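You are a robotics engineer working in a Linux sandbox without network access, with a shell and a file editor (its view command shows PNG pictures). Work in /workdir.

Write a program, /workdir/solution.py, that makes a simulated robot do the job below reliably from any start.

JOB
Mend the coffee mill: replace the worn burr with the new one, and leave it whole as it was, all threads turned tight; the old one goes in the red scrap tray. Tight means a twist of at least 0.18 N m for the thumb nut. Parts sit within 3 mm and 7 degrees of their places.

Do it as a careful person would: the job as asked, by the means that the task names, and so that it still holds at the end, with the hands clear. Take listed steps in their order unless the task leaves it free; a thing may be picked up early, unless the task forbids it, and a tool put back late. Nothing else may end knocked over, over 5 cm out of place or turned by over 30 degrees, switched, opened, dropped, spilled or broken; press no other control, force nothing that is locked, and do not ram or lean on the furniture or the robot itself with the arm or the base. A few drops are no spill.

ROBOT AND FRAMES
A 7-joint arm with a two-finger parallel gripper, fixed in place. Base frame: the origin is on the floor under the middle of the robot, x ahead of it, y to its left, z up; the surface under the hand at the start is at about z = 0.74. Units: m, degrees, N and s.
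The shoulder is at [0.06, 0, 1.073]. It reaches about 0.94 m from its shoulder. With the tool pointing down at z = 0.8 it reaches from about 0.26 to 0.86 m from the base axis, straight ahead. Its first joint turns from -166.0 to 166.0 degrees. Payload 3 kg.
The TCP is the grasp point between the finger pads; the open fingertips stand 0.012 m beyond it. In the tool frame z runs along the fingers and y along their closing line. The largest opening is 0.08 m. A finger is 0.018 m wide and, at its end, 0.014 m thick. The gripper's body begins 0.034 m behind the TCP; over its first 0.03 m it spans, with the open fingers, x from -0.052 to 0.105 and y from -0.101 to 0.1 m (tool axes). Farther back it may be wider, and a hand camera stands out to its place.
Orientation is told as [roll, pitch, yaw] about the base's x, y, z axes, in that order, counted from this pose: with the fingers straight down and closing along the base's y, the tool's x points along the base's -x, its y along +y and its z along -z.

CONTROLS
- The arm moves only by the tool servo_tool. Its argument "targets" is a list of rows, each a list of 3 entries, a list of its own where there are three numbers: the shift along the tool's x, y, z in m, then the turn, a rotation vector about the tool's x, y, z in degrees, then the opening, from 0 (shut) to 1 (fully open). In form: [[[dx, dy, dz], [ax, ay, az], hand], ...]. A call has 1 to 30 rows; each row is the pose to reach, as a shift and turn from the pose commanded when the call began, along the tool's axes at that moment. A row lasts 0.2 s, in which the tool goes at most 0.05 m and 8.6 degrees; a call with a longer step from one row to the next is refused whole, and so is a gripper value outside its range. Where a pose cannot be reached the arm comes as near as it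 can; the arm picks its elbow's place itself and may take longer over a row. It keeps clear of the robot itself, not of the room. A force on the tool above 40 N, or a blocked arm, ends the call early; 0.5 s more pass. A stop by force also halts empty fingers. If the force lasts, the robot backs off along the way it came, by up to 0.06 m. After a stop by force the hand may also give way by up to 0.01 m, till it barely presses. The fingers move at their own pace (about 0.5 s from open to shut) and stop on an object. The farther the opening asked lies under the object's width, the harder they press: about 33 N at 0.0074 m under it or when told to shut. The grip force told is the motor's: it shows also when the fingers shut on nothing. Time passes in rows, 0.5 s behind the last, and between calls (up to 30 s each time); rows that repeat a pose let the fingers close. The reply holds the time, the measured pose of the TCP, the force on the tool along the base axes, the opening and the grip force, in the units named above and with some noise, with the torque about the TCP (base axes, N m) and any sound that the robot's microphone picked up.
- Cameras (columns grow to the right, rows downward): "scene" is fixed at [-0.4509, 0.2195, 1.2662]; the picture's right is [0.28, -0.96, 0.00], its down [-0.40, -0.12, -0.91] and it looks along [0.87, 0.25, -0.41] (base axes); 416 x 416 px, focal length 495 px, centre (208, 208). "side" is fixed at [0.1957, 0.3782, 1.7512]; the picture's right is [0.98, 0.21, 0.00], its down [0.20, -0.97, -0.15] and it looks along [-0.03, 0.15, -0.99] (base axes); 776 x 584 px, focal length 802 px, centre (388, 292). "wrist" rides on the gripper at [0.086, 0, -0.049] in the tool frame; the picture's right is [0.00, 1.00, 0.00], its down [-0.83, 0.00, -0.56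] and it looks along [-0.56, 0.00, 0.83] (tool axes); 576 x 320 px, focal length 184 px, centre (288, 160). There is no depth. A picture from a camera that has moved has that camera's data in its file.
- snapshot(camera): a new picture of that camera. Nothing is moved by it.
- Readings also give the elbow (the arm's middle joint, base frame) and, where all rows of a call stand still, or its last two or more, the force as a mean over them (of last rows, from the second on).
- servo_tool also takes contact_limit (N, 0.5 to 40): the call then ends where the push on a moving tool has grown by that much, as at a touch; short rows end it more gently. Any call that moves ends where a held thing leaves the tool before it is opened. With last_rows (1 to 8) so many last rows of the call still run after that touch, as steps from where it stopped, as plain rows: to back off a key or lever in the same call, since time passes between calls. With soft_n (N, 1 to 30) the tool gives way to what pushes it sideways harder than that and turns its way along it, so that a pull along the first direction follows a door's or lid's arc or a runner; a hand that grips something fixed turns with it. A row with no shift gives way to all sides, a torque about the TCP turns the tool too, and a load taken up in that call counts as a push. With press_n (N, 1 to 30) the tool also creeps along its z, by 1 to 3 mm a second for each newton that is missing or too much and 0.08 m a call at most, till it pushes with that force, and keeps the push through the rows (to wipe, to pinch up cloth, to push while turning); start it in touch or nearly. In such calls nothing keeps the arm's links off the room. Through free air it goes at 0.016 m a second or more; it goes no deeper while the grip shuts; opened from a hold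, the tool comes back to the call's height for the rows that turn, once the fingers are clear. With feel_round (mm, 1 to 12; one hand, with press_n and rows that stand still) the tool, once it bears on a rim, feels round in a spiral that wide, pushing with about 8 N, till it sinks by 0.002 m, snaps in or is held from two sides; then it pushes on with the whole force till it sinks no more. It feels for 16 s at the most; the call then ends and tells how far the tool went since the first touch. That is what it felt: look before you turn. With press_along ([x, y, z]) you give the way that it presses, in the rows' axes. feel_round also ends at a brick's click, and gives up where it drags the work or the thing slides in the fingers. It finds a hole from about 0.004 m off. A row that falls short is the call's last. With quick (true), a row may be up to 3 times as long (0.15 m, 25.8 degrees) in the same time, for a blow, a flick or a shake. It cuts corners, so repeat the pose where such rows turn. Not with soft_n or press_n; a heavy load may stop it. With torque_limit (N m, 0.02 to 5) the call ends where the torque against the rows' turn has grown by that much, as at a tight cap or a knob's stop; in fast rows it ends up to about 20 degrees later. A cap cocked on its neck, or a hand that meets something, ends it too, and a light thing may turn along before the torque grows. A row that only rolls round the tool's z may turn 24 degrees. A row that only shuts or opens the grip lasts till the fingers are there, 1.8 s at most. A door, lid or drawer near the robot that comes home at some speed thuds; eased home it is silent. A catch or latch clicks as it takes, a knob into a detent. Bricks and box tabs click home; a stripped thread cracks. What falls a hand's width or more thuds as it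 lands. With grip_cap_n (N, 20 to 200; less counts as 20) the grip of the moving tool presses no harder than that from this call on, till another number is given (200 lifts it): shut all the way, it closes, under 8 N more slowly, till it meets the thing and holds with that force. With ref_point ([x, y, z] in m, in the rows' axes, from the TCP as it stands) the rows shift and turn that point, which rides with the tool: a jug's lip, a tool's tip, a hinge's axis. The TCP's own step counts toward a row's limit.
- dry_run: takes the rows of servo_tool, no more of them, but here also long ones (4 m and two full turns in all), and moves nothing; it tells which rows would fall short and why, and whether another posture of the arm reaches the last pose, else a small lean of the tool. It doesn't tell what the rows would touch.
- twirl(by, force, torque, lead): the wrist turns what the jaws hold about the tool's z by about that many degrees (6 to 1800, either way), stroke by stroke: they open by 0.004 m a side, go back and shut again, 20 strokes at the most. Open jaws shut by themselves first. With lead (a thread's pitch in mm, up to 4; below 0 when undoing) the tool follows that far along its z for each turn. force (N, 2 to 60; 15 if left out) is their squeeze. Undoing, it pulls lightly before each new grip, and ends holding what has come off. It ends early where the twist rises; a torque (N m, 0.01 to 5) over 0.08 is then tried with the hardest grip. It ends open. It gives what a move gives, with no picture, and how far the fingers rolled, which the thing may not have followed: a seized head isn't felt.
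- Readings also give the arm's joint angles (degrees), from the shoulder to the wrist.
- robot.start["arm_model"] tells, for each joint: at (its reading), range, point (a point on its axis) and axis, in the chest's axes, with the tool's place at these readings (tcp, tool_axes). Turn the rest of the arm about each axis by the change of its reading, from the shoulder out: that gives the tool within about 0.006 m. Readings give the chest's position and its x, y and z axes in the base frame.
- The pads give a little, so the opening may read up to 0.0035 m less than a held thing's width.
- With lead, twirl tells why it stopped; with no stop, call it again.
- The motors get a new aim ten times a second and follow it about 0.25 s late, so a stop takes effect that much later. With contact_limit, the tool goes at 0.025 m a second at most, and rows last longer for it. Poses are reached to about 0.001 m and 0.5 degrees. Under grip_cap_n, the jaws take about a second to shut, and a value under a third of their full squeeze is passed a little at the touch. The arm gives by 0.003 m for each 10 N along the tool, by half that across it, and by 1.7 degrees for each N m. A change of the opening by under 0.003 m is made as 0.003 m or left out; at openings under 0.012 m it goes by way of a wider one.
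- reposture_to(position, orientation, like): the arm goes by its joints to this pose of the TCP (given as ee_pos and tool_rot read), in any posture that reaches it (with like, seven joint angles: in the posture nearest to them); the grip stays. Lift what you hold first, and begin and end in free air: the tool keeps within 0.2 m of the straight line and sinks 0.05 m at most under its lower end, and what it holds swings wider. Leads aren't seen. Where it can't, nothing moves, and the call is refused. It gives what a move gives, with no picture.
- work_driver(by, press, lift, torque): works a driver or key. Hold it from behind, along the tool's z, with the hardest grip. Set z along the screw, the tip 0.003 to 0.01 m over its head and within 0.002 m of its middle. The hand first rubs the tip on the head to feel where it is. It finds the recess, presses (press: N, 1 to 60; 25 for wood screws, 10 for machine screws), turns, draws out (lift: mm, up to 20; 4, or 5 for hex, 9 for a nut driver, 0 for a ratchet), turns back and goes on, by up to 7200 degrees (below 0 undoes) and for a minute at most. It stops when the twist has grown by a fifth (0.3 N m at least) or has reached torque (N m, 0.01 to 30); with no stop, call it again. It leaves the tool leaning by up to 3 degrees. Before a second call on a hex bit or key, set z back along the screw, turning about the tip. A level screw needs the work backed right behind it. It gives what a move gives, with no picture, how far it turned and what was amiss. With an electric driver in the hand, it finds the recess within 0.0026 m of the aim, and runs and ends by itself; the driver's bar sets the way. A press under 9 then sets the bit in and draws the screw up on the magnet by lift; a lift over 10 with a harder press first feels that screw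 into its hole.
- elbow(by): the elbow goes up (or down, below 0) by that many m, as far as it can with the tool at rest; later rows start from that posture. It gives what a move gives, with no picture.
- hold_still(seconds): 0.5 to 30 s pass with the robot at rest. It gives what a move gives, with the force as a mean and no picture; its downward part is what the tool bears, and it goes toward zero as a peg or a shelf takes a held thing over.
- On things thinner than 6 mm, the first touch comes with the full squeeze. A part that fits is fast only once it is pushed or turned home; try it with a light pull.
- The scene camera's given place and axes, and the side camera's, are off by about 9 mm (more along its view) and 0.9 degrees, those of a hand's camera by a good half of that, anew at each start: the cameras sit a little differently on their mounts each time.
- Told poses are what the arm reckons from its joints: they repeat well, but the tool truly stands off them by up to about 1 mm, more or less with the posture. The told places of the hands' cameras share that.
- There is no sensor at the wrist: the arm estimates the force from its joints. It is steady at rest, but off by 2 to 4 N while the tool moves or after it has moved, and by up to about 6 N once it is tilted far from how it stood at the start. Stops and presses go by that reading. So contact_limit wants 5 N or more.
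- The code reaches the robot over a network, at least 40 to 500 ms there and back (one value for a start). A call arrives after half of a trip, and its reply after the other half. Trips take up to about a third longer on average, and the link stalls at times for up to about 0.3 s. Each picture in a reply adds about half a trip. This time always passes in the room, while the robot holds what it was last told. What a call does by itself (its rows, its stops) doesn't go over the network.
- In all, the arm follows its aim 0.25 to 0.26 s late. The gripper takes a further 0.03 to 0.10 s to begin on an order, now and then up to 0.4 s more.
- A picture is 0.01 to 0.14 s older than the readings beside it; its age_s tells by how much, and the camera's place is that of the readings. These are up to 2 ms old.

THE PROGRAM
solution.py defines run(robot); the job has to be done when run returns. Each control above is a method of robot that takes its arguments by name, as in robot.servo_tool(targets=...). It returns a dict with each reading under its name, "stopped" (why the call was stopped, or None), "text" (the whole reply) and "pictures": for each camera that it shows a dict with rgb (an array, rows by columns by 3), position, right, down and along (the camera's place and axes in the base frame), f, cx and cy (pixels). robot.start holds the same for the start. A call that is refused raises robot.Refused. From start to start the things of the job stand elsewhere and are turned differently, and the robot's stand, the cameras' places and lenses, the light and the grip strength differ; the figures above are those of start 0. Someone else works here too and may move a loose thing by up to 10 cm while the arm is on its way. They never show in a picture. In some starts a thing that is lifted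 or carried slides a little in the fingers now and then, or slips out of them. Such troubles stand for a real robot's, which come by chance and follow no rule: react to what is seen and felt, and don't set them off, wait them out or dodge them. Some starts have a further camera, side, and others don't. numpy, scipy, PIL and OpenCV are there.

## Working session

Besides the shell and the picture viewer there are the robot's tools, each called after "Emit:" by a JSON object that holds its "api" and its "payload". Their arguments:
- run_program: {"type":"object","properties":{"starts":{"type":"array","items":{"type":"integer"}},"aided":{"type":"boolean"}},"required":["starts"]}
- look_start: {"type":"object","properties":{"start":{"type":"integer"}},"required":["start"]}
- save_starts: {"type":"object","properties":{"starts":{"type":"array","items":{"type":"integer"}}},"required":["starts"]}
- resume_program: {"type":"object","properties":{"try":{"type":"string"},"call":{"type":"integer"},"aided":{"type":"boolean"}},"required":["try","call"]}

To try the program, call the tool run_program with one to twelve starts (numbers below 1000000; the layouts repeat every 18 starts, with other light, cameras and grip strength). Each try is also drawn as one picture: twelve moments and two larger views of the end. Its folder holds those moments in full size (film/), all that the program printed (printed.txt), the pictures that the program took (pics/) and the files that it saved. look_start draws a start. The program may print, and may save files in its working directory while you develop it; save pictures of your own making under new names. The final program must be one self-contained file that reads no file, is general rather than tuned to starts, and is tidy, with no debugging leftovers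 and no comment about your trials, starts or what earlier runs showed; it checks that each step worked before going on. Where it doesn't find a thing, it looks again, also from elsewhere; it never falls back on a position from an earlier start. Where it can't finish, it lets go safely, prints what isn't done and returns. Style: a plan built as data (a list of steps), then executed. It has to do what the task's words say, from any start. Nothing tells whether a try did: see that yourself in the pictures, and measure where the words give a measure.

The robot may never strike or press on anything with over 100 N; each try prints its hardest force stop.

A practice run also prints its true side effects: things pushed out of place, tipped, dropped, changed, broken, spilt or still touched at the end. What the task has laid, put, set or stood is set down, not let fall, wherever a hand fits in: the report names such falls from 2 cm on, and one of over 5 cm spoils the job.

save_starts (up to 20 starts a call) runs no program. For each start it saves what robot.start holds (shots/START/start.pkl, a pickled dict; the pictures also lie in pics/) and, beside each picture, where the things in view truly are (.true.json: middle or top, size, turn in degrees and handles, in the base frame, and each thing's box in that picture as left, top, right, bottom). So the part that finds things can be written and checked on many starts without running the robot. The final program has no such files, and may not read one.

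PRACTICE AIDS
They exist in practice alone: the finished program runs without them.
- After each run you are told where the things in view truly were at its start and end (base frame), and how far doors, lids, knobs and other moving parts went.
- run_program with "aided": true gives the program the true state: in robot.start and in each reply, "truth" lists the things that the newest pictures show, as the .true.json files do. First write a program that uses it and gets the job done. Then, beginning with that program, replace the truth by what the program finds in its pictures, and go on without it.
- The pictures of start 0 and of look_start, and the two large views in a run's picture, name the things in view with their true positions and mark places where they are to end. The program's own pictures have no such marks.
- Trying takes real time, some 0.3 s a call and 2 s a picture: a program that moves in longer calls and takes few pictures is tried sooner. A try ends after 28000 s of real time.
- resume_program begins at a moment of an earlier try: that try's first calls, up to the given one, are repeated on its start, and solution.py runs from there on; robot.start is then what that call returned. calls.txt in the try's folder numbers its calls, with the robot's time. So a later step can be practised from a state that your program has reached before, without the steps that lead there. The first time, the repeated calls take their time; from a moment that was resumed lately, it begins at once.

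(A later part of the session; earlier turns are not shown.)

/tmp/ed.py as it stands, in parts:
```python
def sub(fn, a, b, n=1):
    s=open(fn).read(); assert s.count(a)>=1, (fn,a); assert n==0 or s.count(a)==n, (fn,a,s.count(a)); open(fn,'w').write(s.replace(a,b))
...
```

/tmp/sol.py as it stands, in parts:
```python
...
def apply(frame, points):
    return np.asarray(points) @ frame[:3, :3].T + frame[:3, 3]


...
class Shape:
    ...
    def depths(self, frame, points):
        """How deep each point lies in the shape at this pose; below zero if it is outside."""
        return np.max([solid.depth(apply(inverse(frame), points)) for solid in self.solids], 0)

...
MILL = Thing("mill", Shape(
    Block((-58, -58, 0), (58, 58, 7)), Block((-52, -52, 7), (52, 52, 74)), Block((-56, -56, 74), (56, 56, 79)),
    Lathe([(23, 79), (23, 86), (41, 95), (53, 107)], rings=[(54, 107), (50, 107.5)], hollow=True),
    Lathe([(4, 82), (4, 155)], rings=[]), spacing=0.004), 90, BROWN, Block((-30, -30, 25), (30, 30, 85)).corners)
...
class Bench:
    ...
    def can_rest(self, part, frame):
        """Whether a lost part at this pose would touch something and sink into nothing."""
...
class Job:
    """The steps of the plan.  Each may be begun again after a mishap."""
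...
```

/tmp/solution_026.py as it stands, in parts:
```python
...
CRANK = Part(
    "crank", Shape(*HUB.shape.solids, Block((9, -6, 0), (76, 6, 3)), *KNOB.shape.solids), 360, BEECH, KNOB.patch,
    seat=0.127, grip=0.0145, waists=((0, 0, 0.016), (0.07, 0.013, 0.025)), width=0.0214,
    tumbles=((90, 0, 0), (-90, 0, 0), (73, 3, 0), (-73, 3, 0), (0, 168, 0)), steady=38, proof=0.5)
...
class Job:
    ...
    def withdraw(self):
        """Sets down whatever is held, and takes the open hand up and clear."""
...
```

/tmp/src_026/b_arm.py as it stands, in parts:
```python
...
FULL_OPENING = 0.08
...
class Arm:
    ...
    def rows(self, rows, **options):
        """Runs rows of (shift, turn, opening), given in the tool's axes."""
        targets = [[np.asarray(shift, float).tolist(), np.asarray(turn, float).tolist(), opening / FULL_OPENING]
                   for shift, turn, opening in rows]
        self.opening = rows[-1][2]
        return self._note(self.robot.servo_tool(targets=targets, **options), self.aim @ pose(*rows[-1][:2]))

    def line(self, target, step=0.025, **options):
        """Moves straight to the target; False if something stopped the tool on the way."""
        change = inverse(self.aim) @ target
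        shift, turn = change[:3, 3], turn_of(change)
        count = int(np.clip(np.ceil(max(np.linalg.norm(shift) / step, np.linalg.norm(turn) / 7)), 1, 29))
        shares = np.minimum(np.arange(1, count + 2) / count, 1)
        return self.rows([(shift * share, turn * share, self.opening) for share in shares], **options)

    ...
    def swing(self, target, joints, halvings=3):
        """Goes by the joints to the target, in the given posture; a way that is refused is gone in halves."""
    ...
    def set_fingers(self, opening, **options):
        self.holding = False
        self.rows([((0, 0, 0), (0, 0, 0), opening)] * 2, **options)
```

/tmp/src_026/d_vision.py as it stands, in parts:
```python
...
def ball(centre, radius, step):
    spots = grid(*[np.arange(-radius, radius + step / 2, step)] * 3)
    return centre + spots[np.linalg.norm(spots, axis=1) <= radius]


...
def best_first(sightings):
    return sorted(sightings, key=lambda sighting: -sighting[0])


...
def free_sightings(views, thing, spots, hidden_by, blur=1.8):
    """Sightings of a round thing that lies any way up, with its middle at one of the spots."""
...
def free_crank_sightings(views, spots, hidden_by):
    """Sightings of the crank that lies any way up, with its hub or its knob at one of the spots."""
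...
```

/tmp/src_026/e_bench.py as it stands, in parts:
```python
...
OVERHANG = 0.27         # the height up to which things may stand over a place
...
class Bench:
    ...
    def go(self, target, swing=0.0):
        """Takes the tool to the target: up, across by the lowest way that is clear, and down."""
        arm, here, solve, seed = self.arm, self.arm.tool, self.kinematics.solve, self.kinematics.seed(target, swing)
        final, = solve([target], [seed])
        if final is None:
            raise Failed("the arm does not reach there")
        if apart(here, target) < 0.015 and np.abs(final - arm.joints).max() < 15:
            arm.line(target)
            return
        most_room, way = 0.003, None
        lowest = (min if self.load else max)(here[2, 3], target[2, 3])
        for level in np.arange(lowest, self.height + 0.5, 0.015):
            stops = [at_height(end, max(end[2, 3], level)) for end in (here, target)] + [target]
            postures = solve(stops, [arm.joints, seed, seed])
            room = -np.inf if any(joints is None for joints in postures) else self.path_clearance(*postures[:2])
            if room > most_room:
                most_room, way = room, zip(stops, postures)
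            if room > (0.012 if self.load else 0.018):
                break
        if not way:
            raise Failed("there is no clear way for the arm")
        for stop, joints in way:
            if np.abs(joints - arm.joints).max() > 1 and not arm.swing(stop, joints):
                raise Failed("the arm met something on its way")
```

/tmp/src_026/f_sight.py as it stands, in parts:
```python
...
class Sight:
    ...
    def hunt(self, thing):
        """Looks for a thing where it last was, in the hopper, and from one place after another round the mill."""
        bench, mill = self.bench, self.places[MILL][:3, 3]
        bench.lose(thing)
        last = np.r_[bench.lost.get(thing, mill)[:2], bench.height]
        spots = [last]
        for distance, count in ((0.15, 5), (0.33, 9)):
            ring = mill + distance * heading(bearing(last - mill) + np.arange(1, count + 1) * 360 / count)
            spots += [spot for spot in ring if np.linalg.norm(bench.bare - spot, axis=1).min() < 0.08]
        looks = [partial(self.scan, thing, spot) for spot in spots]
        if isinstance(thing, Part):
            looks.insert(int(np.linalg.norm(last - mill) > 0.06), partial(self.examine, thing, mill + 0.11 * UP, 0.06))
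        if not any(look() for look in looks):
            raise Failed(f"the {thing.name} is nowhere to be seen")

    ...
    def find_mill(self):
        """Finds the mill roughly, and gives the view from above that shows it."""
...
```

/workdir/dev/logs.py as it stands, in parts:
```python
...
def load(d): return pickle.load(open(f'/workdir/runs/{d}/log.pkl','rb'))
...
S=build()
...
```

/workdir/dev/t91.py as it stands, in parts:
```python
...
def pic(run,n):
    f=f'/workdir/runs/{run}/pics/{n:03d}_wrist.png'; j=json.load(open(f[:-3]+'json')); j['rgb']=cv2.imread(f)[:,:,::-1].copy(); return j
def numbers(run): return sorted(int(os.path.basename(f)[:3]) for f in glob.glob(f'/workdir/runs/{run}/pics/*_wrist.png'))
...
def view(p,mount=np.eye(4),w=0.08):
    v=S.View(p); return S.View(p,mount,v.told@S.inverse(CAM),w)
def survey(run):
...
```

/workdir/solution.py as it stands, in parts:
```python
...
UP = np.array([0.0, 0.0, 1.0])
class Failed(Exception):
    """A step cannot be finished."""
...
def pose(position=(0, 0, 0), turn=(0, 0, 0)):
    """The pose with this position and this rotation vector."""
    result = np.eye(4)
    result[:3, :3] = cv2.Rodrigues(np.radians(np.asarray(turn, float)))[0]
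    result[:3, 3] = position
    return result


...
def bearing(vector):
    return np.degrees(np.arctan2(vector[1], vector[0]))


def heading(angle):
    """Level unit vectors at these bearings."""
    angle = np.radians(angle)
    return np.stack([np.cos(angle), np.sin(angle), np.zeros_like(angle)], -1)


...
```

Emit:
{"api": "run_program", "payload": {"starts": [141], "aided": true}}

```text
start 141: the program ran to its end; ended at 3 s after 4 calls; force stops 0; side effects: none; picture: runs/028_start141/film.png
truly, at the start (base frame, m): new burr middle [0.595, 0.618, 0.762], turned -123.0 degrees; mill crank middle [0.451, 0.61, 0.882], turned 15.0 degrees; thumb nut middle [0.417, 0.601, 0.89], turned -45.0 degrees; worn burr middle [0.417, 0.601, 0.844], turned -45.0 degrees; scrap top [0.45, 0.433, 0.744], turned 58.0 degrees
truly, at the end (base frame, m): new burr middle [0.595, 0.618, 0.762], turned -123.0 degrees; mill crank middle [0.451, 0.61, 0.882], turned 15.0 degrees; thumb nut middle [0.417, 0.601, 0.89], turned -45.0 degrees; worn burr middle [0.417, 0.601, 0.844], turned -45.0 degrees; scrap top [0.45, 0.433, 0.744], turned 58.0 degrees
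every row is in reach
refused [-0.048  0.405  1.11 ] True it found no way there; nothing moved
line True clock: 1.9 | ee_pos: [-0.0177, 0.405, 1.0836] | tool_rot: [0.1, 0.0, 0.0] | ft_force: [0.0, 1.3, -1.1] | ft_torque: [-0.04, -0.07, 0.06] | grip_width: 0.08 | gripper_force: 0.0 | joint angles: [71.1, -27.4, 27.2, 141.5, 13.5, 63.8, 89.6] | elbow: [-0.0021, -0.064, 1.3868] | joints allow a turn about the tool's z of: [30.0, -340.0] | chest position: [0.0001, -0.0, 1.0729] | chest axes: [[1.0, 0.0, 
ok [-0.0179, 0.4046, 1.104] [70.9, -28.4, 26.7, 139.2, 13.4, 67.1, 89.5] [-0.0029, -0.0688, 1.3859]
```

```bash
cd /workdir; cp /tmp/solution_026.py solution.py; cd src; cat > /tmp/e1.py <<'E'
import sys; sys.path.insert(0,'/tmp')
from ed import *
sub('b_arm.py','''        self.rows([((0, 0, 0), (0, 0, 0), opening)] * 2, **options)''','''        self.rows([((0, 0, 0), (0, 0, 0), min(opening, FULL_OPENING))] * 2, **options)''')
sub('e_bench.py','''        for stop, joints in way:
            if np.abs(joints - arm.joints).max() > 1 and not arm.swing(stop, joints):
                raise Failed("the arm met something on its way")
''','''        try:
            for stop, joints in way:
                if np.abs(joints - arm.joints).max() > 1 and not arm.swing(stop, joints):
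                    raise Failed("the arm met something on its way")
        except Barred:
            if arm.aim[2, 3] > self.height + OVERHANG:      # from close by the robot only straight moves lead away
                arm.line(pose(0.05 * heading(bearing((target - arm.aim)[:3, 3]))) @ arm.aim)
            raise
''')
E
python3 /tmp/e1.py; cd ..; cat src/*.py > solution.py; python3 - <<'E'
import pickle,glob
L=[]
for f in glob.glob('/workdir/shots/*/start.pkl'):
    s=pickle.load(open(f,'rb')); L.append((s['ee_pos'],f.split('/')[-2]))
print(len(L),sorted(L)[:8]); print(sorted(L,key=lambda a:a[0][2])[:5])
E
cat runs/026_start143/printed.txt; grep -n "def free_crank_sightings" -A32 src/d_vision.py; grep -n "def hopper_nut_sightings" -A22 src/d_vision.py; grep -n "^def search" -A45 src/d_vision.py; grep -n "CRANK = " -B12 -A10 src/c_things.py; grep -n "MILL = " -B14 -A6 src/c_things.py | head -50
```

```text
19 [([-0.0478, 0.4052, 1.0837], '141'), ([0.0645, 0.4779, 1.1555], '7'), ([0.1107, 0.4831, 1.1726], '1'), ([0.1209, 0.3622, 1.0765], '15'), ([0.2014, 0.4264, 1.1237], '8'), ([0.2596, -0.4616, 1.1739], '3'), ([0.2929, 0.4328, 1.1303], '13'), ([0.3012, -0.2232, 1.1169], '5')]
[([0.1209, 0.3622, 1.0765], '15'), ([0.5118, 0.0024, 1.0799], '11'), ([-0.0478, 0.4052, 1.0837], '141'), ([0.4508, 0.2576, 1.0885], '17'), ([0.4143, 0.0737, 1.0931], '14')]
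The crank slipped out of the fingers.
The crank slipped out of the fingers.
Stopped, as the crank is nowhere to be seen. Not done: lay the crank aside; stand the worn burr in the scrap tray; put the new burr on; put the crank on; put the thumb nut on; run the thumb nut down; tighten the thumb nut; check the mill; check the scrap tray.
267:def free_crank_sightings(views, spots, hidden_by):
268-    """Sightings of the crank that lies any way up, with its hub or its knob at one of the spots."""
269-    found, ends = [], {end: free_sightings(views, end, spots, hidden_by) for end in (HUB, KNOB)}
270-    for end, count, doubt in ((HUB, 3, 0), (KNOB, 1, 24), (HUB, 1, 32)):
271-        middle = end.patch.mean(0)
272-        turns = [pose(turn=wobble) @ pose(turn=(flip, 0, 0)) @ upright((0, 0, 0), spin) @ pose(-middle)
273-                 for wobble in disc(np.zeros(3), doubt, 8) for flip, spin in grid((0, 180), range(0, 360, 4))]
274-        for _, frame in ends[end][:count]:
275-            turned = [pose(turn=turn_of(frame)) @ turn for turn in turns]
276-            found += sightings(views, CRANK, apply(frame, [middle]), turned, LOOSE, 2.5, hidden_by)
277-        if any(score > CRANK.proof + 0.1 for score, _ in found):
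278-            break
279-    return found
280-
281-
282-def leaning_sightings(views, part, frame, hidden_by):
283-    """Sightings of a part that leans on something, near to a pose that lies level."""
284-    middle = apply(frame, part.patch.mean(0))
285-    turns = [pose(turn=turn) @ pose(-middle) @ frame for turn in ball(np.zeros(3), 48, 12)]
286-    return sightings(views, part, ball(middle, 0.012, 0.002), turns, LOOSE, 2, hidden_by)
287-
288-
289-def patches_with(mask, seeds):
290-    """Those connected patches of a mask that hold a seed."""
291-    labels = cv2.connectedComponents(np.uint8(mask))[1]
292-    return np.isin(labels, labels[mask & seeds])
293-
294-
295-def bare_table(views, centre, hidden_by):
296-    """Spots of the plain table top round a centre, and for each how far it is bare all round.
297-
298-    An edge counts if most of the views show it; a faint one only where it goes on from a clear one.
299-    """
255:def hopper_nut_sightings(views, mill, hidden_by):
256-    """Sightings of the nut deep in the hopper, where the copper spoils much of its colour and its outline."""
257-    spots = apply(mill, np.vstack([disc(UP * z, 0.033, 0.002) for z in (0.095, 0.098, 0.101, 0.104)]))
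258-    seen = np.array([view.sees(spots, hidden_by) for view in views])
259-    tints = np.array([view.tint(NUT, pose(-NUT.patch.mean(0)), spots) for view in views])
260-    spots = ball(spots[np.argmax((tints * seen).sum(0) / np.maximum(seen.sum(0), 2))], 0.012, 0.0018)
261-    spots = spots[np.linalg.norm((spots - mill[:3, 3])[:, :2], axis=1) > 0.011]
262-    views = sorted(views, key=lambda view: view.sees(spots, hidden_by).sum())[-2:]
263-    return [(likeness(views, NUT, frame, hidden_by) + 0.13, frame)
264-            for _, frame in free_sightings(views, replace(NUT, colour=ANY_COLOUR), spots, hidden_by, blur=1)]
265-
266-
267-def free_crank_sightings(views, spots, hidden_by):
268-    """Sightings of the crank that lies any way up, with its hub or its knob at one of the spots."""
269-    found, ends = [], {end: free_sightings(views, end, spots, hidden_by) for end in (HUB, KNOB)}
270-    for end, count, doubt in ((HUB, 3, 0), (KNOB, 1, 24), (HUB, 1, 32)):
271-        middle = end.patch.mean(0)
272-        turns = [pose(turn=wobble) @ pose(turn=(flip, 0, 0)) @ upright((0, 0, 0), spin) @ pose(-middle)
273-                 for wobble in disc(np.zeros(3), doubt, 8) for flip, spin in grid((0, 180), range(0, 360, 4))]
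274-        for _, frame in ends[end][:count]:
275-            turned = [pose(turn=turn_of(frame)) @ turn for turn in turns]
276-            found += sightings(views, CRANK, apply(frame, [middle]), turned, LOOSE, 2.5, hidden_by)
277-        if any(score > CRANK.proof + 0.1 for score, _ in found):
114:def search(views, thing, spots, turns, blur=1.0, count=1):
115-    """The poses, of all these spots and turns, at which the views look most like the thing."""
116-    scores = np.zeros((len(turns), len(spots)))
117-    tiles = np.unique(np.round((spots - spots.mean(0)) / (0.06 * blur)), axis=0, return_inverse=True)[1].ravel()
118-    for view in views:
119-        grain = cv2.GaussianBlur(view.grain, (0, 0), blur)
120-        for score, turn in zip(scores, turns):
121-            tint = view.tint(thing, turn, spots)
122-            for tile in np.unique(tiles[tint > 0.4]):
123-                here = (tiles == tile) & (tint > 0.4)
124-                middle = spots[here].mean(0)
125-                spacing = 3 * blur * view.pixel_size(middle)
126-                points, tangents = view.outline(thing.shape, pose(middle) @ turn, spacing)
127-                moved = points + (spots[here] - middle)[:, None]
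128-                agreement = view.agreement(moved, view.normals(points, tangents), grain).sum(1) / max(len(points), 1)
129-                score[here] += agreement * np.minimum(1, 0.2 + tint[here])
130-    best = []
131-    while len(best) < count and scores.max() > 0:
132-        turn, spot = np.unravel_index(scores.argmax(), scores.shape)
133-        best.append(pose(spots[spot]) @ turns[turn])
134-        scores[:, np.linalg.norm(spots - spots[spot], axis=1) < 0.012 * blur] = 0
135-    return best
136-
137-
138-def robust_step(residual, weight, spread, values, tolerance):
139-    """One Gauss-Newton step on pixel residuals, with a prior that holds the values near zero."""
140-    here = residual(values)
141-    jacobian = np.transpose([(residual(values + 1e-3 * unit) - here) / 1e-3 for unit in np.diag(spread)])
142-    step = np.zeros(len(values))
143-    for _ in range(4):
144-        trust = weight / (1 + ((here + jacobian @ step) / tolerance) ** 2) ** 2
145-        normal = jacobian.T * trust @ jacobian + np.eye(len(values))
146-        step = -np.linalg.solve(normal, jacobian.T * trust @ here + values / spread)
147-    return values + step * spread
148-
149-
150-def fit(views, shape, frame, spread, axes=None, mount_spread=None, reaches=(3, 2, 2, 1.5), hidden_by=()):
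151-    """Refines a shape's pose, which may shift and turn by about its spread, in these axes or the base's.
152-
153-    With a mount_spread the place of the camera is refined as well, alike in all the views.
154-    """
155-    axes = pose(frame[:3, 3]) if axes is None else axes
156-    spread = np.maximum(np.r_[spread, mount_spread or ()], 1e-6)
157-    values, cameras = np.zeros(len(spread)), [view.frame for view in views]
158-
159-    def poses(trial):
68-    Sheet([(96, 210, 1), (-96, 210, 1), (-96, -210, 1), (96, -210, 1)], 3),
69-    Sheet([(96, 210, 1), (-56, 210, 265), (-56, -210, 265), (96, -210, 1)], 3),
70-    *(Sheet([(-90, y, 1), (96, y, 1), (-10, y, 184)], 0) for y in (-130, 130)), spacing=0.008),
71-    360, WHITE,
72-    np.array([(x, y, z) for x, z in ((-70, 0), (60, 0), (20, 132), (-40, 237)) for y in (-180, 0, 180)]) / 1000)
73-
74-NUT = Part("thumb nut", Shape(Lathe(NUT_CORNERS, 3.9, NUT_RINGS)), 0, BRASS, Block((-7, -7, 5), (7, 7, 11)).corners,
75-           seat=0.143, grip=0.0145, waists=((0, 0.004, 0.015),), width=0.0248,
76-           tumbles=((0, 90, 0), (0, 180, 0)), steady=55, proof=0.48)
77-HUB = Thing("crank's hub", Shape(Lathe([(10.5, 0), (10.5, 16)], 3.8)), 0, BLACK, Block((-5, -5, 3), (5, 5, 13)).corners)
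78-KNOB = Thing("crank's knob", Shape(Lathe([(7.8, 4), (11.2, 16), (11.1, 22), (8, 31)], rings=[(8, 31)], at=(70, 0, 0))),
79-             0, BEECH, Block((66, -4, 12), (74, 4, 26)).corners)
80:CRANK = Part(
81-    "crank", Shape(*HUB.shape.solids, Block((9, -6, 0), (76, 6, 3)), *KNOB.shape.solids), 360, BEECH, KNOB.patch,
82-    seat=0.127, grip=0.0145, waists=((0, 0, 0.016), (0.07, 0.013, 0.025)), width=0.0214,
83-    tumbles=((90, 0, 0), (-90, 0, 0), (73, 3, 0), (-73, 3, 0), (0, 168, 0)), steady=38, proof=0.5)
84-NEW_BURR = Part("new burr", Shape(
85-    Lathe([(16.3, 0), (10.4, 19.5), (10.1, 20), (10.1, 44.4), (9.6, 45)], 3.8, [(16.3, 0), (9.6, 45)])),
86-    0, STEEL, Block((-5, -5, 14), (5, 5, 38)).corners,
87-    seat=0.082, grip=0.043, waists=((0, 0.023, 0.045),), width=0.0194, tumbles=((0, 98, 0),), steady=38, proof=0.39)
88-WORN_BURR = replace(NEW_BURR, name="worn burr", colour=BROWN)
89-
90-
44-        return self.shape.solids[0].heights[-1]
45-
46-    def centre_lines(self, frame):
47-        """Points a millimetre apart along the axis of each cylinder."""
48-        return [apply(frame, grid([x], [0], np.arange(low, high, 0.001))) for x, low, high in self.waists]
49-
50-
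51-SPINDLE_TOP = 0.155
52-THREAD_LENGTH = 0.007  # how far above its seat the nut leaves the thread
53-THREAD_PITCH = 0.00125
54-TRAY_FLOOR = 0.004
55-NUT_CORNERS = [(8, 0), (8, 4), (12.6, 4.1), (12.6, 14.4), (11.9, 15)]
56-NUT_RINGS = [(8, 0), (12.6, 4.1), (11.9, 15)]
57-
58:MILL = Thing("mill", Shape(
59-    Block((-58, -58, 0), (58, 58, 7)), Block((-52, -52, 7), (52, 52, 74)), Block((-56, -56, 74), (56, 56, 79)),
60-    Lathe([(23, 79), (23, 86), (41, 95), (53, 107)], rings=[(54, 107), (50, 107.5)], hollow=True),
61-    Lathe([(4, 82), (4, 155)], rings=[]), spacing=0.004), 90, BROWN, Block((-30, -30, 25), (30, 30, 85)).corners)
62:WHOLE_MILL = replace(MILL, shape=Shape(
63-    *MILL.shape.solids[:-1], Lathe([(10.5, 107), (10.5, 143)], rings=[]),
64-    Lathe(NUT_CORNERS, 3.9, NUT_RINGS[1:], at=(0, 0, 143)), spacing=0.003))
65-TRAY = Thing("scrap tray", Shape(Block((-55, -42.5, 0), (55, 42.5, 20)), spacing=0.004),
66-             180, RED, Block((-42, -30, 6), (42, 30, 16)).corners)
67-LEAFLET = Thing("leaflet stand", Shape(
68-    Sheet([(96, 210, 1), (-96, 210, 1), (-96, -210, 1), (96, -210, 1)], 3),
```

```bash
cd /workdir/dev; python3 - <<'E'
import cv2,numpy as np
ims=[cv2.imread(f'/workdir/runs/026_start143/pics/{n:03d}_wrist.png') for n in (138,141,145,158,160,163)]
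cv2.imwrite('/workdir/dev/z.png',np.vstack([np.hstack(ims[:3]),np.hstack(ims[3:])]))
E
```

```text
(no output)
```

View /workdir/dev/z.png

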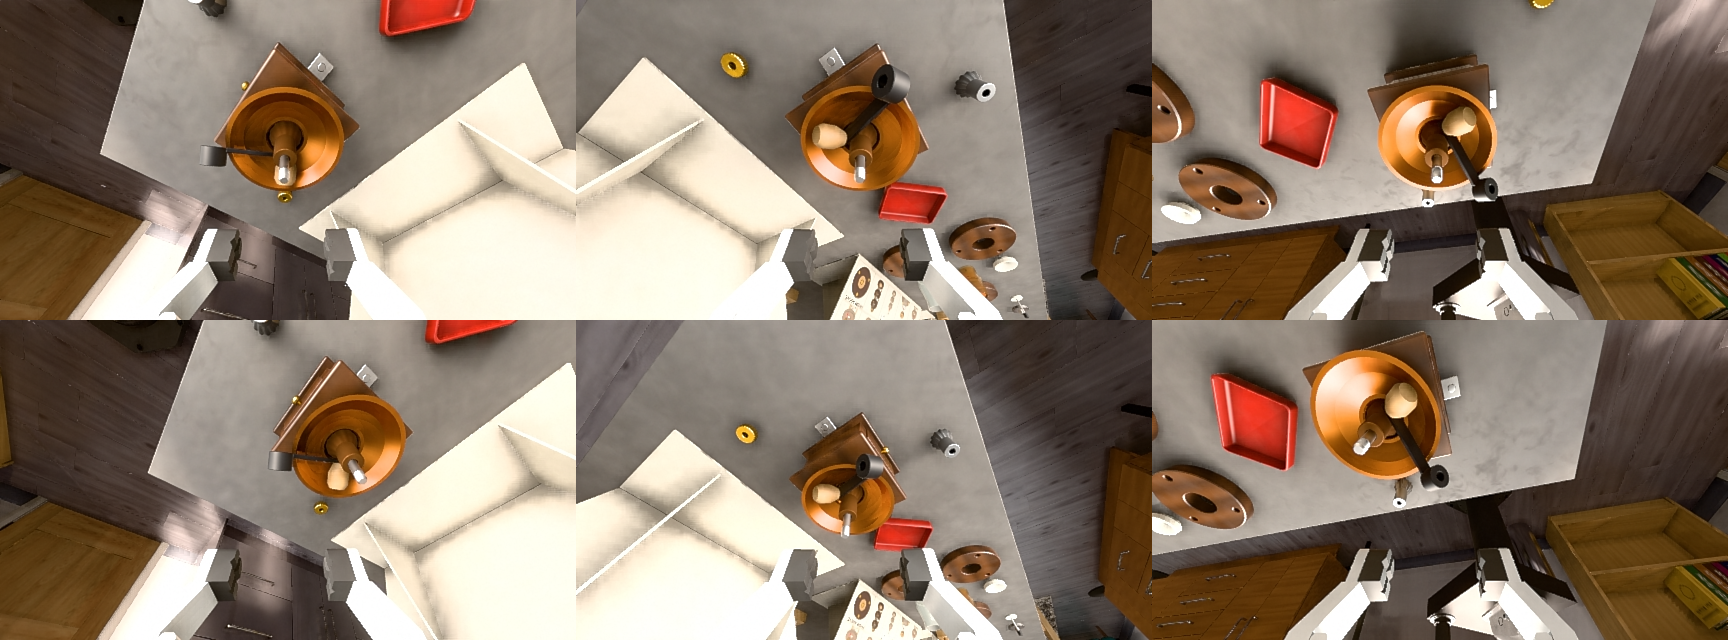

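```bash
cd /workdir/dev; export OMP_NUM_THREADS=1; awk '{printf "%s:%s ", $1, substr($4,1,4)}' ../runs/026_start143/calls.txt | cut -c900-2400; echo; cat > t111.py <<'E'
from t91 import *
np.set_printoptions(suppress=True,linewidth=160,precision=3)
run='026_start143'
views,mill,screens=survey(run); mill_,mount=pickle.load(open(f'/tmp/surv_{run}.pkl','rb'))
print([(n,np.round(pic(run,n)['position'],2).tolist()) for n in numbers(run) if 105<n<180])
screens=[screens[0],screens[2]]
st=pickle.load(open('/workdir/shots/141/start.pkl','rb'))
class R: start=st
job=S.Job(R()); b=job.bench; b.height=mill[2,3]; job.places[S.MILL]=mill; job.places[S.WORN_BURR]=screens[1][1]
ns=eval(sys.argv[1]); V=[view(pic(run,n),mount) for n in ns]
for radius in (0.06,0.08):
    t0=time.time()
    spots=S.ball(mill[:3,3]+0.11*S.UP,radius,0.003)
    spots=spots[(spots[:,2]>b.height+.005)&(S.MILL.shape.depths(mill,spots)<-0.005)]
    for end in (S.HUB,S.KNOB):
        for s,f in S.free_sightings(V,end,spots,screens): print('  ',end.name,round(s,2),S.apply(f,end.patch.mean(0))-mill[:3,3],f[:3,2])
    for s,f in S.best_first(S.free_crank_sightings(V,spots,screens)): print(radius,round(s,2),f[:3,3]-mill[:3,3],f[:3,0],f[:3,2],b.can_rest(S.CRANK,f))
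    print('%.0fs'%(time.time()-t0))
E
python3 t111.py "(138,141,145)" > /tmp/a.txt 2>&1; python3 t111.py "(158,160,163)" >/tmp/b.txt 2>&1; cat /tmp/a.txt; tail -n +2 /tmp/b.txt; grep -n "^def free_sightings" -A14 ../src/d_vision.py
```

```text
 113:repo 114:snap 115:repo 116:repo 117:snap 118:repo 119:repo 120:snap 121:serv 122:repo 123:repo 124:serv 125:serv 126:serv 127:serv 128:serv 129:serv 130:repo 131:snap 132:repo 133:snap 134:repo 135:repo 136:snap 137:repo 138:repo 139:snap 140:repo 141:repo 142:snap 143:repo 144:repo 145:snap 146:repo 147:repo 148:snap 149:repo 150:repo 151:snap 152:repo 153:repo 154:snap 155:repo 156:snap 157:repo 158:snap 159:repo 160:repo 161:snap 162:repo 163:repo 164:snap 165:repo 166:snap 167:repo 168:repo 169:snap 170:repo 171:repo 172:snap 173:repo 174:snap 175:repo 176:snap 177:repo 178:repo 179:snap 180:repo 181:repo 182:snap 183:repo 184:snap 185:repo 186:repo 187:snap 188:repo 189:snap 190:repo 191:snap 192:repo 193:snap 194:repo 195:repo 196:snap 197:repo 198:snap 199:repo 200:snap 201:repo 202:snap 203:repo 204:snap 205:repo 206:repo 207:snap 208:repo 209:repo 210:snap 211:repo 212:snap 213:repo 214:repo 215:snap 216:repo 217:repo 218:snap 219:repo 220:snap 221:repo 222:snap 223:repo 224:snap 225:repo 226:repo 227:snap 228:repo 229:snap 230:repo 231:repo 232:snap 233:repo 234:repo 235:snap 236:serv 237:serv 

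[(109, [0.33, 0.6, 0.95]), (117, [0.66, 0.57, 0.84]), (128, [0.33, 0.58, 0.99]), (138, [0.33, 0.61, 1.0]), (141, [0.44, 0.52, 1.0]), (145, [0.49, 0.65, 1.0]), (158, [0.33, 0.55, 1.02]), (160, [0.43, 0.46, 1.02]), (163, [0.49, 0.59, 1.01]), (167, [0.35, 0.52, 0.9]), (170, [0.31, 0.38, 0.9]), (173, [0.19, 0.46, 0.9]), (177, [0.33, 0.61, 1.0])]
   crank's hub 0.33 [-0.007 -0.059  0.12 ] [-0.535 -0.434  0.725]
   crank's hub 0.3 [-0.017 -0.039  0.151] [ 0.495  0.478 -0.726]
   crank's hub 0.18 [ 0.007 -0.058  0.104] [ 0.738 -0.162  0.655]
   crank's hub 0.16 [-0.012 -0.048  0.093] [-0.697  0.682  0.222]
   crank's knob 0.67 [ 0.027 -0.002  0.103] [-0.528  0.149 -0.836]
   crank's knob 0.45 [-0.006  0.031  0.115] [-0.044  0.714 -0.699]
   crank's knob 0.44 [0.028 0.038 0.135] [ 0.684 -0.213 -0.698]
   crank's knob 0.34 [0.03  0.028 0.108] [ 0.707 -0.152 -0.69 ]
   crank's knob 0.28 [0.014 0.017 0.129] [ 0.671  0.169 -0.722]
0.06 0.71 [-0.013 -0.059  0.117] [ 0.398  0.861 -0.317] [ 0.832 -0.194  0.52 ] True
0.06 0.3 [-0.014 -0.035  0.145] [-0.613 -0.408 -0.677] [-0.484 -0.483  0.73 ] False
0.06 0.24 [ 0.001 -0.057  0.1  ] [-0.141  0.91   0.391] [ 0.737 -0.167  0.655] False
0.06 0.16 [-0.002 -0.055  0.115] [-0.041  0.855  0.517] [-0.573 -0.444  0.689] True
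98s
   crank's hub 0.69 [-0.007 -0.061  0.122] [ 0.845 -0.16   0.51 ]
   crank's hub 0.26 [0.067 0.03  0.078] [-0.928 -0.179 -0.326]
   crank's hub 0.19 [ 0.007 -0.068  0.099] [ 0.368  0.909 -0.195]
   crank's hub 0.18 [-0.008 -0.045  0.097] [-0.779  0.557  0.287]
   crank's hub 0.16 [0.036 0.062 0.081] [-0.046 -0.987 -0.156]
   crank's knob 0.62 [ 0.031 -0.005  0.109] [ 0.665  0.301 -0.684]
   crank's knob 0.43 [0.028 0.038 0.135] [ 0.709 -0.21  -0.673]
   crank's knob 0.39 [0.021 0.034 0.116] [ 0.51  -0.081 -0.856]
   crank's knob 0.32 [0.031 0.04  0.163] [ 0.72  -0.073 -0.69 ]
   crank's knob 0.31 [0.033 0.038 0.092] [-0.411  0.621 -0.668]
0.08 0.71 [-0.013 -0.059  0.118] [ 0.398  0.86  -0.318] [ 0.832 -0.192  0.52 ] True
0.08 0.12 [0.06  0.026 0.07 ] [ 0.182  0.614 -0.768] [0.952 0.085 0.293] True
0.08 0.06 [ 0.009 -0.06   0.096] [-0.103 -0.179 -0.978] [-0.158 -0.968  0.194] False
61s
   crank's hub 0.2 [-0.01  -0.042  0.1  ] [-0.591  0.593  0.547]
   crank's hub 0.17 [-0.01  -0.057  0.128] [-0.212 -0.977  0.027]
   crank's hub 0.09 [ 0.054 -0.021  0.113] [-0.812  0.313 -0.492]
   crank's knob 0.76 [ 0.029 -0.008  0.108] [ 0.703  0.054 -0.71 ]
   crank's knob 0.45 [0.026 0.025 0.109] [ 0.606  0.368 -0.705]
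   crank's knob 0.37 [0.018 0.049 0.091] [ 0.57   0.391 -0.723]
   crank's knob 0.23 [0.022 0.009 0.126] [ 0.649  0.379 -0.66 ]
   crank's knob 0.12 [0.034 0.01  0.085] [ 0.429  0.255 -0.867]
0.06 0.22 [-0.002 -0.044  0.094] [0.514 0.824 0.24 ] [-0.848  0.445  0.289] True
0.06 0.21 [ 0.017 -0.047  0.043] [0.362 0.522 0.772] [-0.929  0.132  0.346] False
0.06 0.17 [-0.005 -0.045  0.097] [0.798 0.387 0.462] [-0.603  0.54   0.587] True
0.06 0.09 [-0.011 -0.049  0.125] [ 0.262 -0.085 -0.961] [-0.158 -0.986  0.044] False
0.06 0.02 [ 0.046 -0.018  0.108] [ 0.38  -0.032 -0.925] [ 0.879 -0.299  0.371] True
119s
   crank's hub 0.69 [-0.011 -0.064  0.124] [ 0.859 -0.208  0.469]
   crank's hub 0.26 [ 0.069 -0.026  0.077] [-0.726  0.687  0.024]
   crank's hub 0.15 [-0.009 -0.043  0.101] [ 0.607 -0.658 -0.445]
   crank's hub 0.13 [ 0.063 -0.019  0.099] [ 0.707 -0.506  0.493]
   crank's hub 0.03 [-0.032 -0.051  0.158] [0.203 0.978 0.037]
   crank's knob 0.72 [ 0.029 -0.008  0.107] [ 0.688  0.198 -0.698]
   crank's knob 0.36 [0.024 0.034 0.104] [ 0.534  0.478 -0.697]
   crank's knob 0.33 [0.024 0.012 0.122] [ 0.616  0.423 -0.664]
   crank's knob 0.25 [ 0.064 -0.005  0.114] [-0.295  0.49  -0.82 ]
   crank's knob 0.21 [0.031 0.054 0.08 ] [-0.245  0.626 -0.741]
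0.08 0.72 [-0.018 -0.062  0.12 ] [ 0.426  0.832 -0.355] [ 0.846 -0.227  0.483] True
0.08 0.18 [ 0.073 -0.031  0.075] [-0.242  0.013 -0.97 ] [-0.698  0.692  0.184] False
0.08 0.16 [-0.004 -0.051  0.1  ] [0.788 0.388 0.479] [-0.568  0.758  0.321] True
67s
246:def free_sightings(views, thing, spots, hidden_by, blur=1.8):
247-    """Sightings of a round thing that lies any way up, with its middle at one of the spots."""
248-    middle = pose(-thing.patch.mean(0))
249-    turns = [upright((0, 0, 0), toward) @ pose(turn=(0, tilt, 0)) @ middle for tilt in range(0, 181, 15)
250-             for toward in np.arange(0, 360, 15 / max(np.sin(np.radians(tilt)), 0.01))]
251-    spots = spots[np.sort([view.tint(thing, middle, spots) for view in views], 0)[len(views) // 2] > 0.5]
252-    return sightings(views, thing, spots, turns, LOOSE, blur, hidden_by) if len(spots) else []
253-
254-
255-def hopper_nut_sightings(views, mill, hidden_by):
256-    """Sightings of the nut deep in the hopper, where the copper spoils much of its colour and its outline."""
257-    spots = apply(mill, np.vstack([disc(UP * z, 0.033, 0.002) for z in (0.095, 0.098, 0.101, 0.104)]))
258-    seen = np.array([view.sees(spots, hidden_by) for view in views])
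259-    tints = np.array([view.tint(NUT, pose(-NUT.patch.mean(0)), spots) for view in views])
260-    spots = ball(spots[np.argmax((tints * seen).sum(0) / np.maximum(seen.sum(0), 2))], 0.012, 0.0018)
```

```bash
cd /workdir/dev; export OMP_NUM_THREADS=1; nproc; python3 - <<'E'
from t91 import *
run='026_start143'
print([(n,np.round(pic(run,n)['position'],2).tolist()) for n in numbers(run) if 170<n<200])
E
NS=$(python3 -c "
from t91 import *
print(tuple([n for n in numbers('026_start143') if n>=177][:3]))")
sed -i 's/for radius in (0.06,0.08):/for radius in eval(sys.argv[2]):/; /^print(\[(n,np/d' t111.py
sed -i '/for end in (S.HUB,S.KNOB):/,+1d' t111.py
python3 t111.py "$NS" "[0.06]" > /tmp/a.txt 2>&1 & python3 t111.py "$NS" "[0.08]" >/tmp/b.txt 2>&1; wait; cat /tmp/a.txt /tmp/b.txt
```

```text
1
[(173, [0.19, 0.46, 0.9]), (177, [0.33, 0.61, 1.0]), (180, [0.44, 0.52, 1.0]), (183, [0.49, 0.65, 1.0]), (186, [0.64, 0.58, 1.01]), (188, [0.56, 0.46, 1.01]), (191, [0.47, 0.57, 1.01]), (195, [0.45, 0.39, 0.9]), (197, [0.51, 0.27, 0.9])]
0.06 0.47 [-0.021 -0.051  0.073] [0.472 0.72  0.509] [ 0.88  -0.42  -0.222] False
0.06 0.26 [-0.013 -0.06   0.134] [0.504 0.823 0.262] [ 0.496 -0.028 -0.868] False
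0.06 0.22 [-0.013 -0.041  0.106] [ 0.44   0.848 -0.295] [ 0.813 -0.516 -0.271] False
0.06 0.14 [-0.002 -0.054  0.121] [-0.749  0.574 -0.333] [-0.628 -0.451  0.635] True
0.06 0.08 [-0.017 -0.039  0.139] [0.433 0.437 0.789] [-0.191 -0.81   0.554] False
105s
0.08 0.71 [-0.017 -0.062  0.12 ] [ 0.426  0.833 -0.352] [ 0.844 -0.226  0.487] True
0.08 0.21 [0.037 0.044 0.098] [ 0.357  0.255 -0.898] [0.546 0.723 0.423] True
0.08 0.1 [0.007 0.055 0.099] [-0.186  0.19  -0.964] [0.216 0.965 0.149] False
34s
```

```bash
cd /workdir/src; cat > /tmp/e2.py <<'E'
import sys; sys.path.insert(0,'/tmp')
from ed import *
sub('f_sight.py','''            looks.insert(int(np.linalg.norm(last - mill) > 0.06), partial(self.examine, thing, mill + 0.11 * UP, 0.06))
''','''            in_hopper = partial(self.examine, thing, mill + 0.11 * UP, 0.08 if thing is CRANK else 0.06)
            looks.insert(int(np.linalg.norm(last - mill) > 0.06), in_hopper)
''')
E
python3 /tmp/e2.py; cd ..; cat src/*.py > solution.py; cp -r src /tmp/src_029; awk 'length>120' solution.py; python3 -m pyflakes solution.py 2>&1 | head; python3 -c "import solution"; diff /tmp/solution_026.py solution.py; cd dev; OMP_NUM_THREADS=1 python3 - <<'E'
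from logs import *
st=pickle.load(open('/workdir/shots/141/start.pkl','rb'))
class R:
    start=st
    class Refused(Exception): pass
    def reposture_to(s,**k): raise s.Refused('x')
    def servo_tool(s,**k): print(k); return st
job=S.Job(R())
try: job.sight.find_mill()
except S.Barred: print('barred')
job.withdraw()
E
```

```text
python3.13: No module named pyflakes
319c319
<         self.rows([((0, 0, 0), (0, 0, 0), opening)] * 2, **options)
---
>         self.rows([((0, 0, 0), (0, 0, 0), min(opening, FULL_OPENING))] * 2, **options)
1016,1018c1016,1023
<         for stop, joints in way:
<             if np.abs(joints - arm.joints).max() > 1 and not arm.swing(stop, joints):
<                 raise Failed("the arm met something on its way")
---
>         try:
>             for stop, joints in way:
>                 if np.abs(joints - arm.joints).max() > 1 and not arm.swing(stop, joints):
>                     raise Failed("the arm met something on its way")
>         except Barred:
>             if arm.aim[2, 3] > self.height + OVERHANG:      # from close by the robot only straight moves lead away
>                 arm.line(pose(0.05 * heading(bearing((target - arm.aim)[:3, 3]))) @ arm.aim)
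>             raise
1131c1136,1137
<             looks.insert(int(np.linalg.norm(last - mill) > 0.06), partial(self.examine, thing, mill + 0.11 * UP, 0.06))
---
>             in_hopper = partial(self.examine, thing, mill + 0.11 * UP, 0.08 if thing is CRANK else 0.06)
>             looks.insert(int(np.linalg.norm(last - mill) > 0.06), in_hopper)
{'targets': [[[-0.01585699323013948, 0.005131614098956516, 8.956365291116578e-06], [2.203028524614982e-19, 1.0557297142672608e-31, 1.8097389318477487e-34], 1.0], [[-0.03171398646027896, 0.010263228197913032, 1.7912730582233156e-05], [4.406057049229964e-19, 2.1114594285345217e-31, 3.6194778636954974e-34], 1.0], [[-0.047570979690418444, 0.015394842296869549, 2.6869095873349735e-05], [6.609085573844947e-19, 3.1671891428017827e-31, 5.429216795543246e-34], 1.0], [[-0.047570979690418444, 0.015394842296869549, 2.6869095873349735e-05], [6.609085573844947e-19, 3.1671891428017827e-31, 5.429216795543246e-34], 1.0]]}
barred
{'targets': [[[0.0, 0.0, 0.0], [0.0, 0.0, 0.0], 1.0], [[0.0, 0.0, 0.0], [0.0, 0.0, 0.0], 1.0]]}
{'targets': [[[0.0, 0.0, 0.0], [6.609085573844947e-19, 3.1671891428017827e-31, 5.429216795543246e-34], 1.0], [[0.0, 0.0, 0.0], [6.609085573844947e-19, 3.1671891428017827e-31, 5.429216795543246e-34], 1.0]]}
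```

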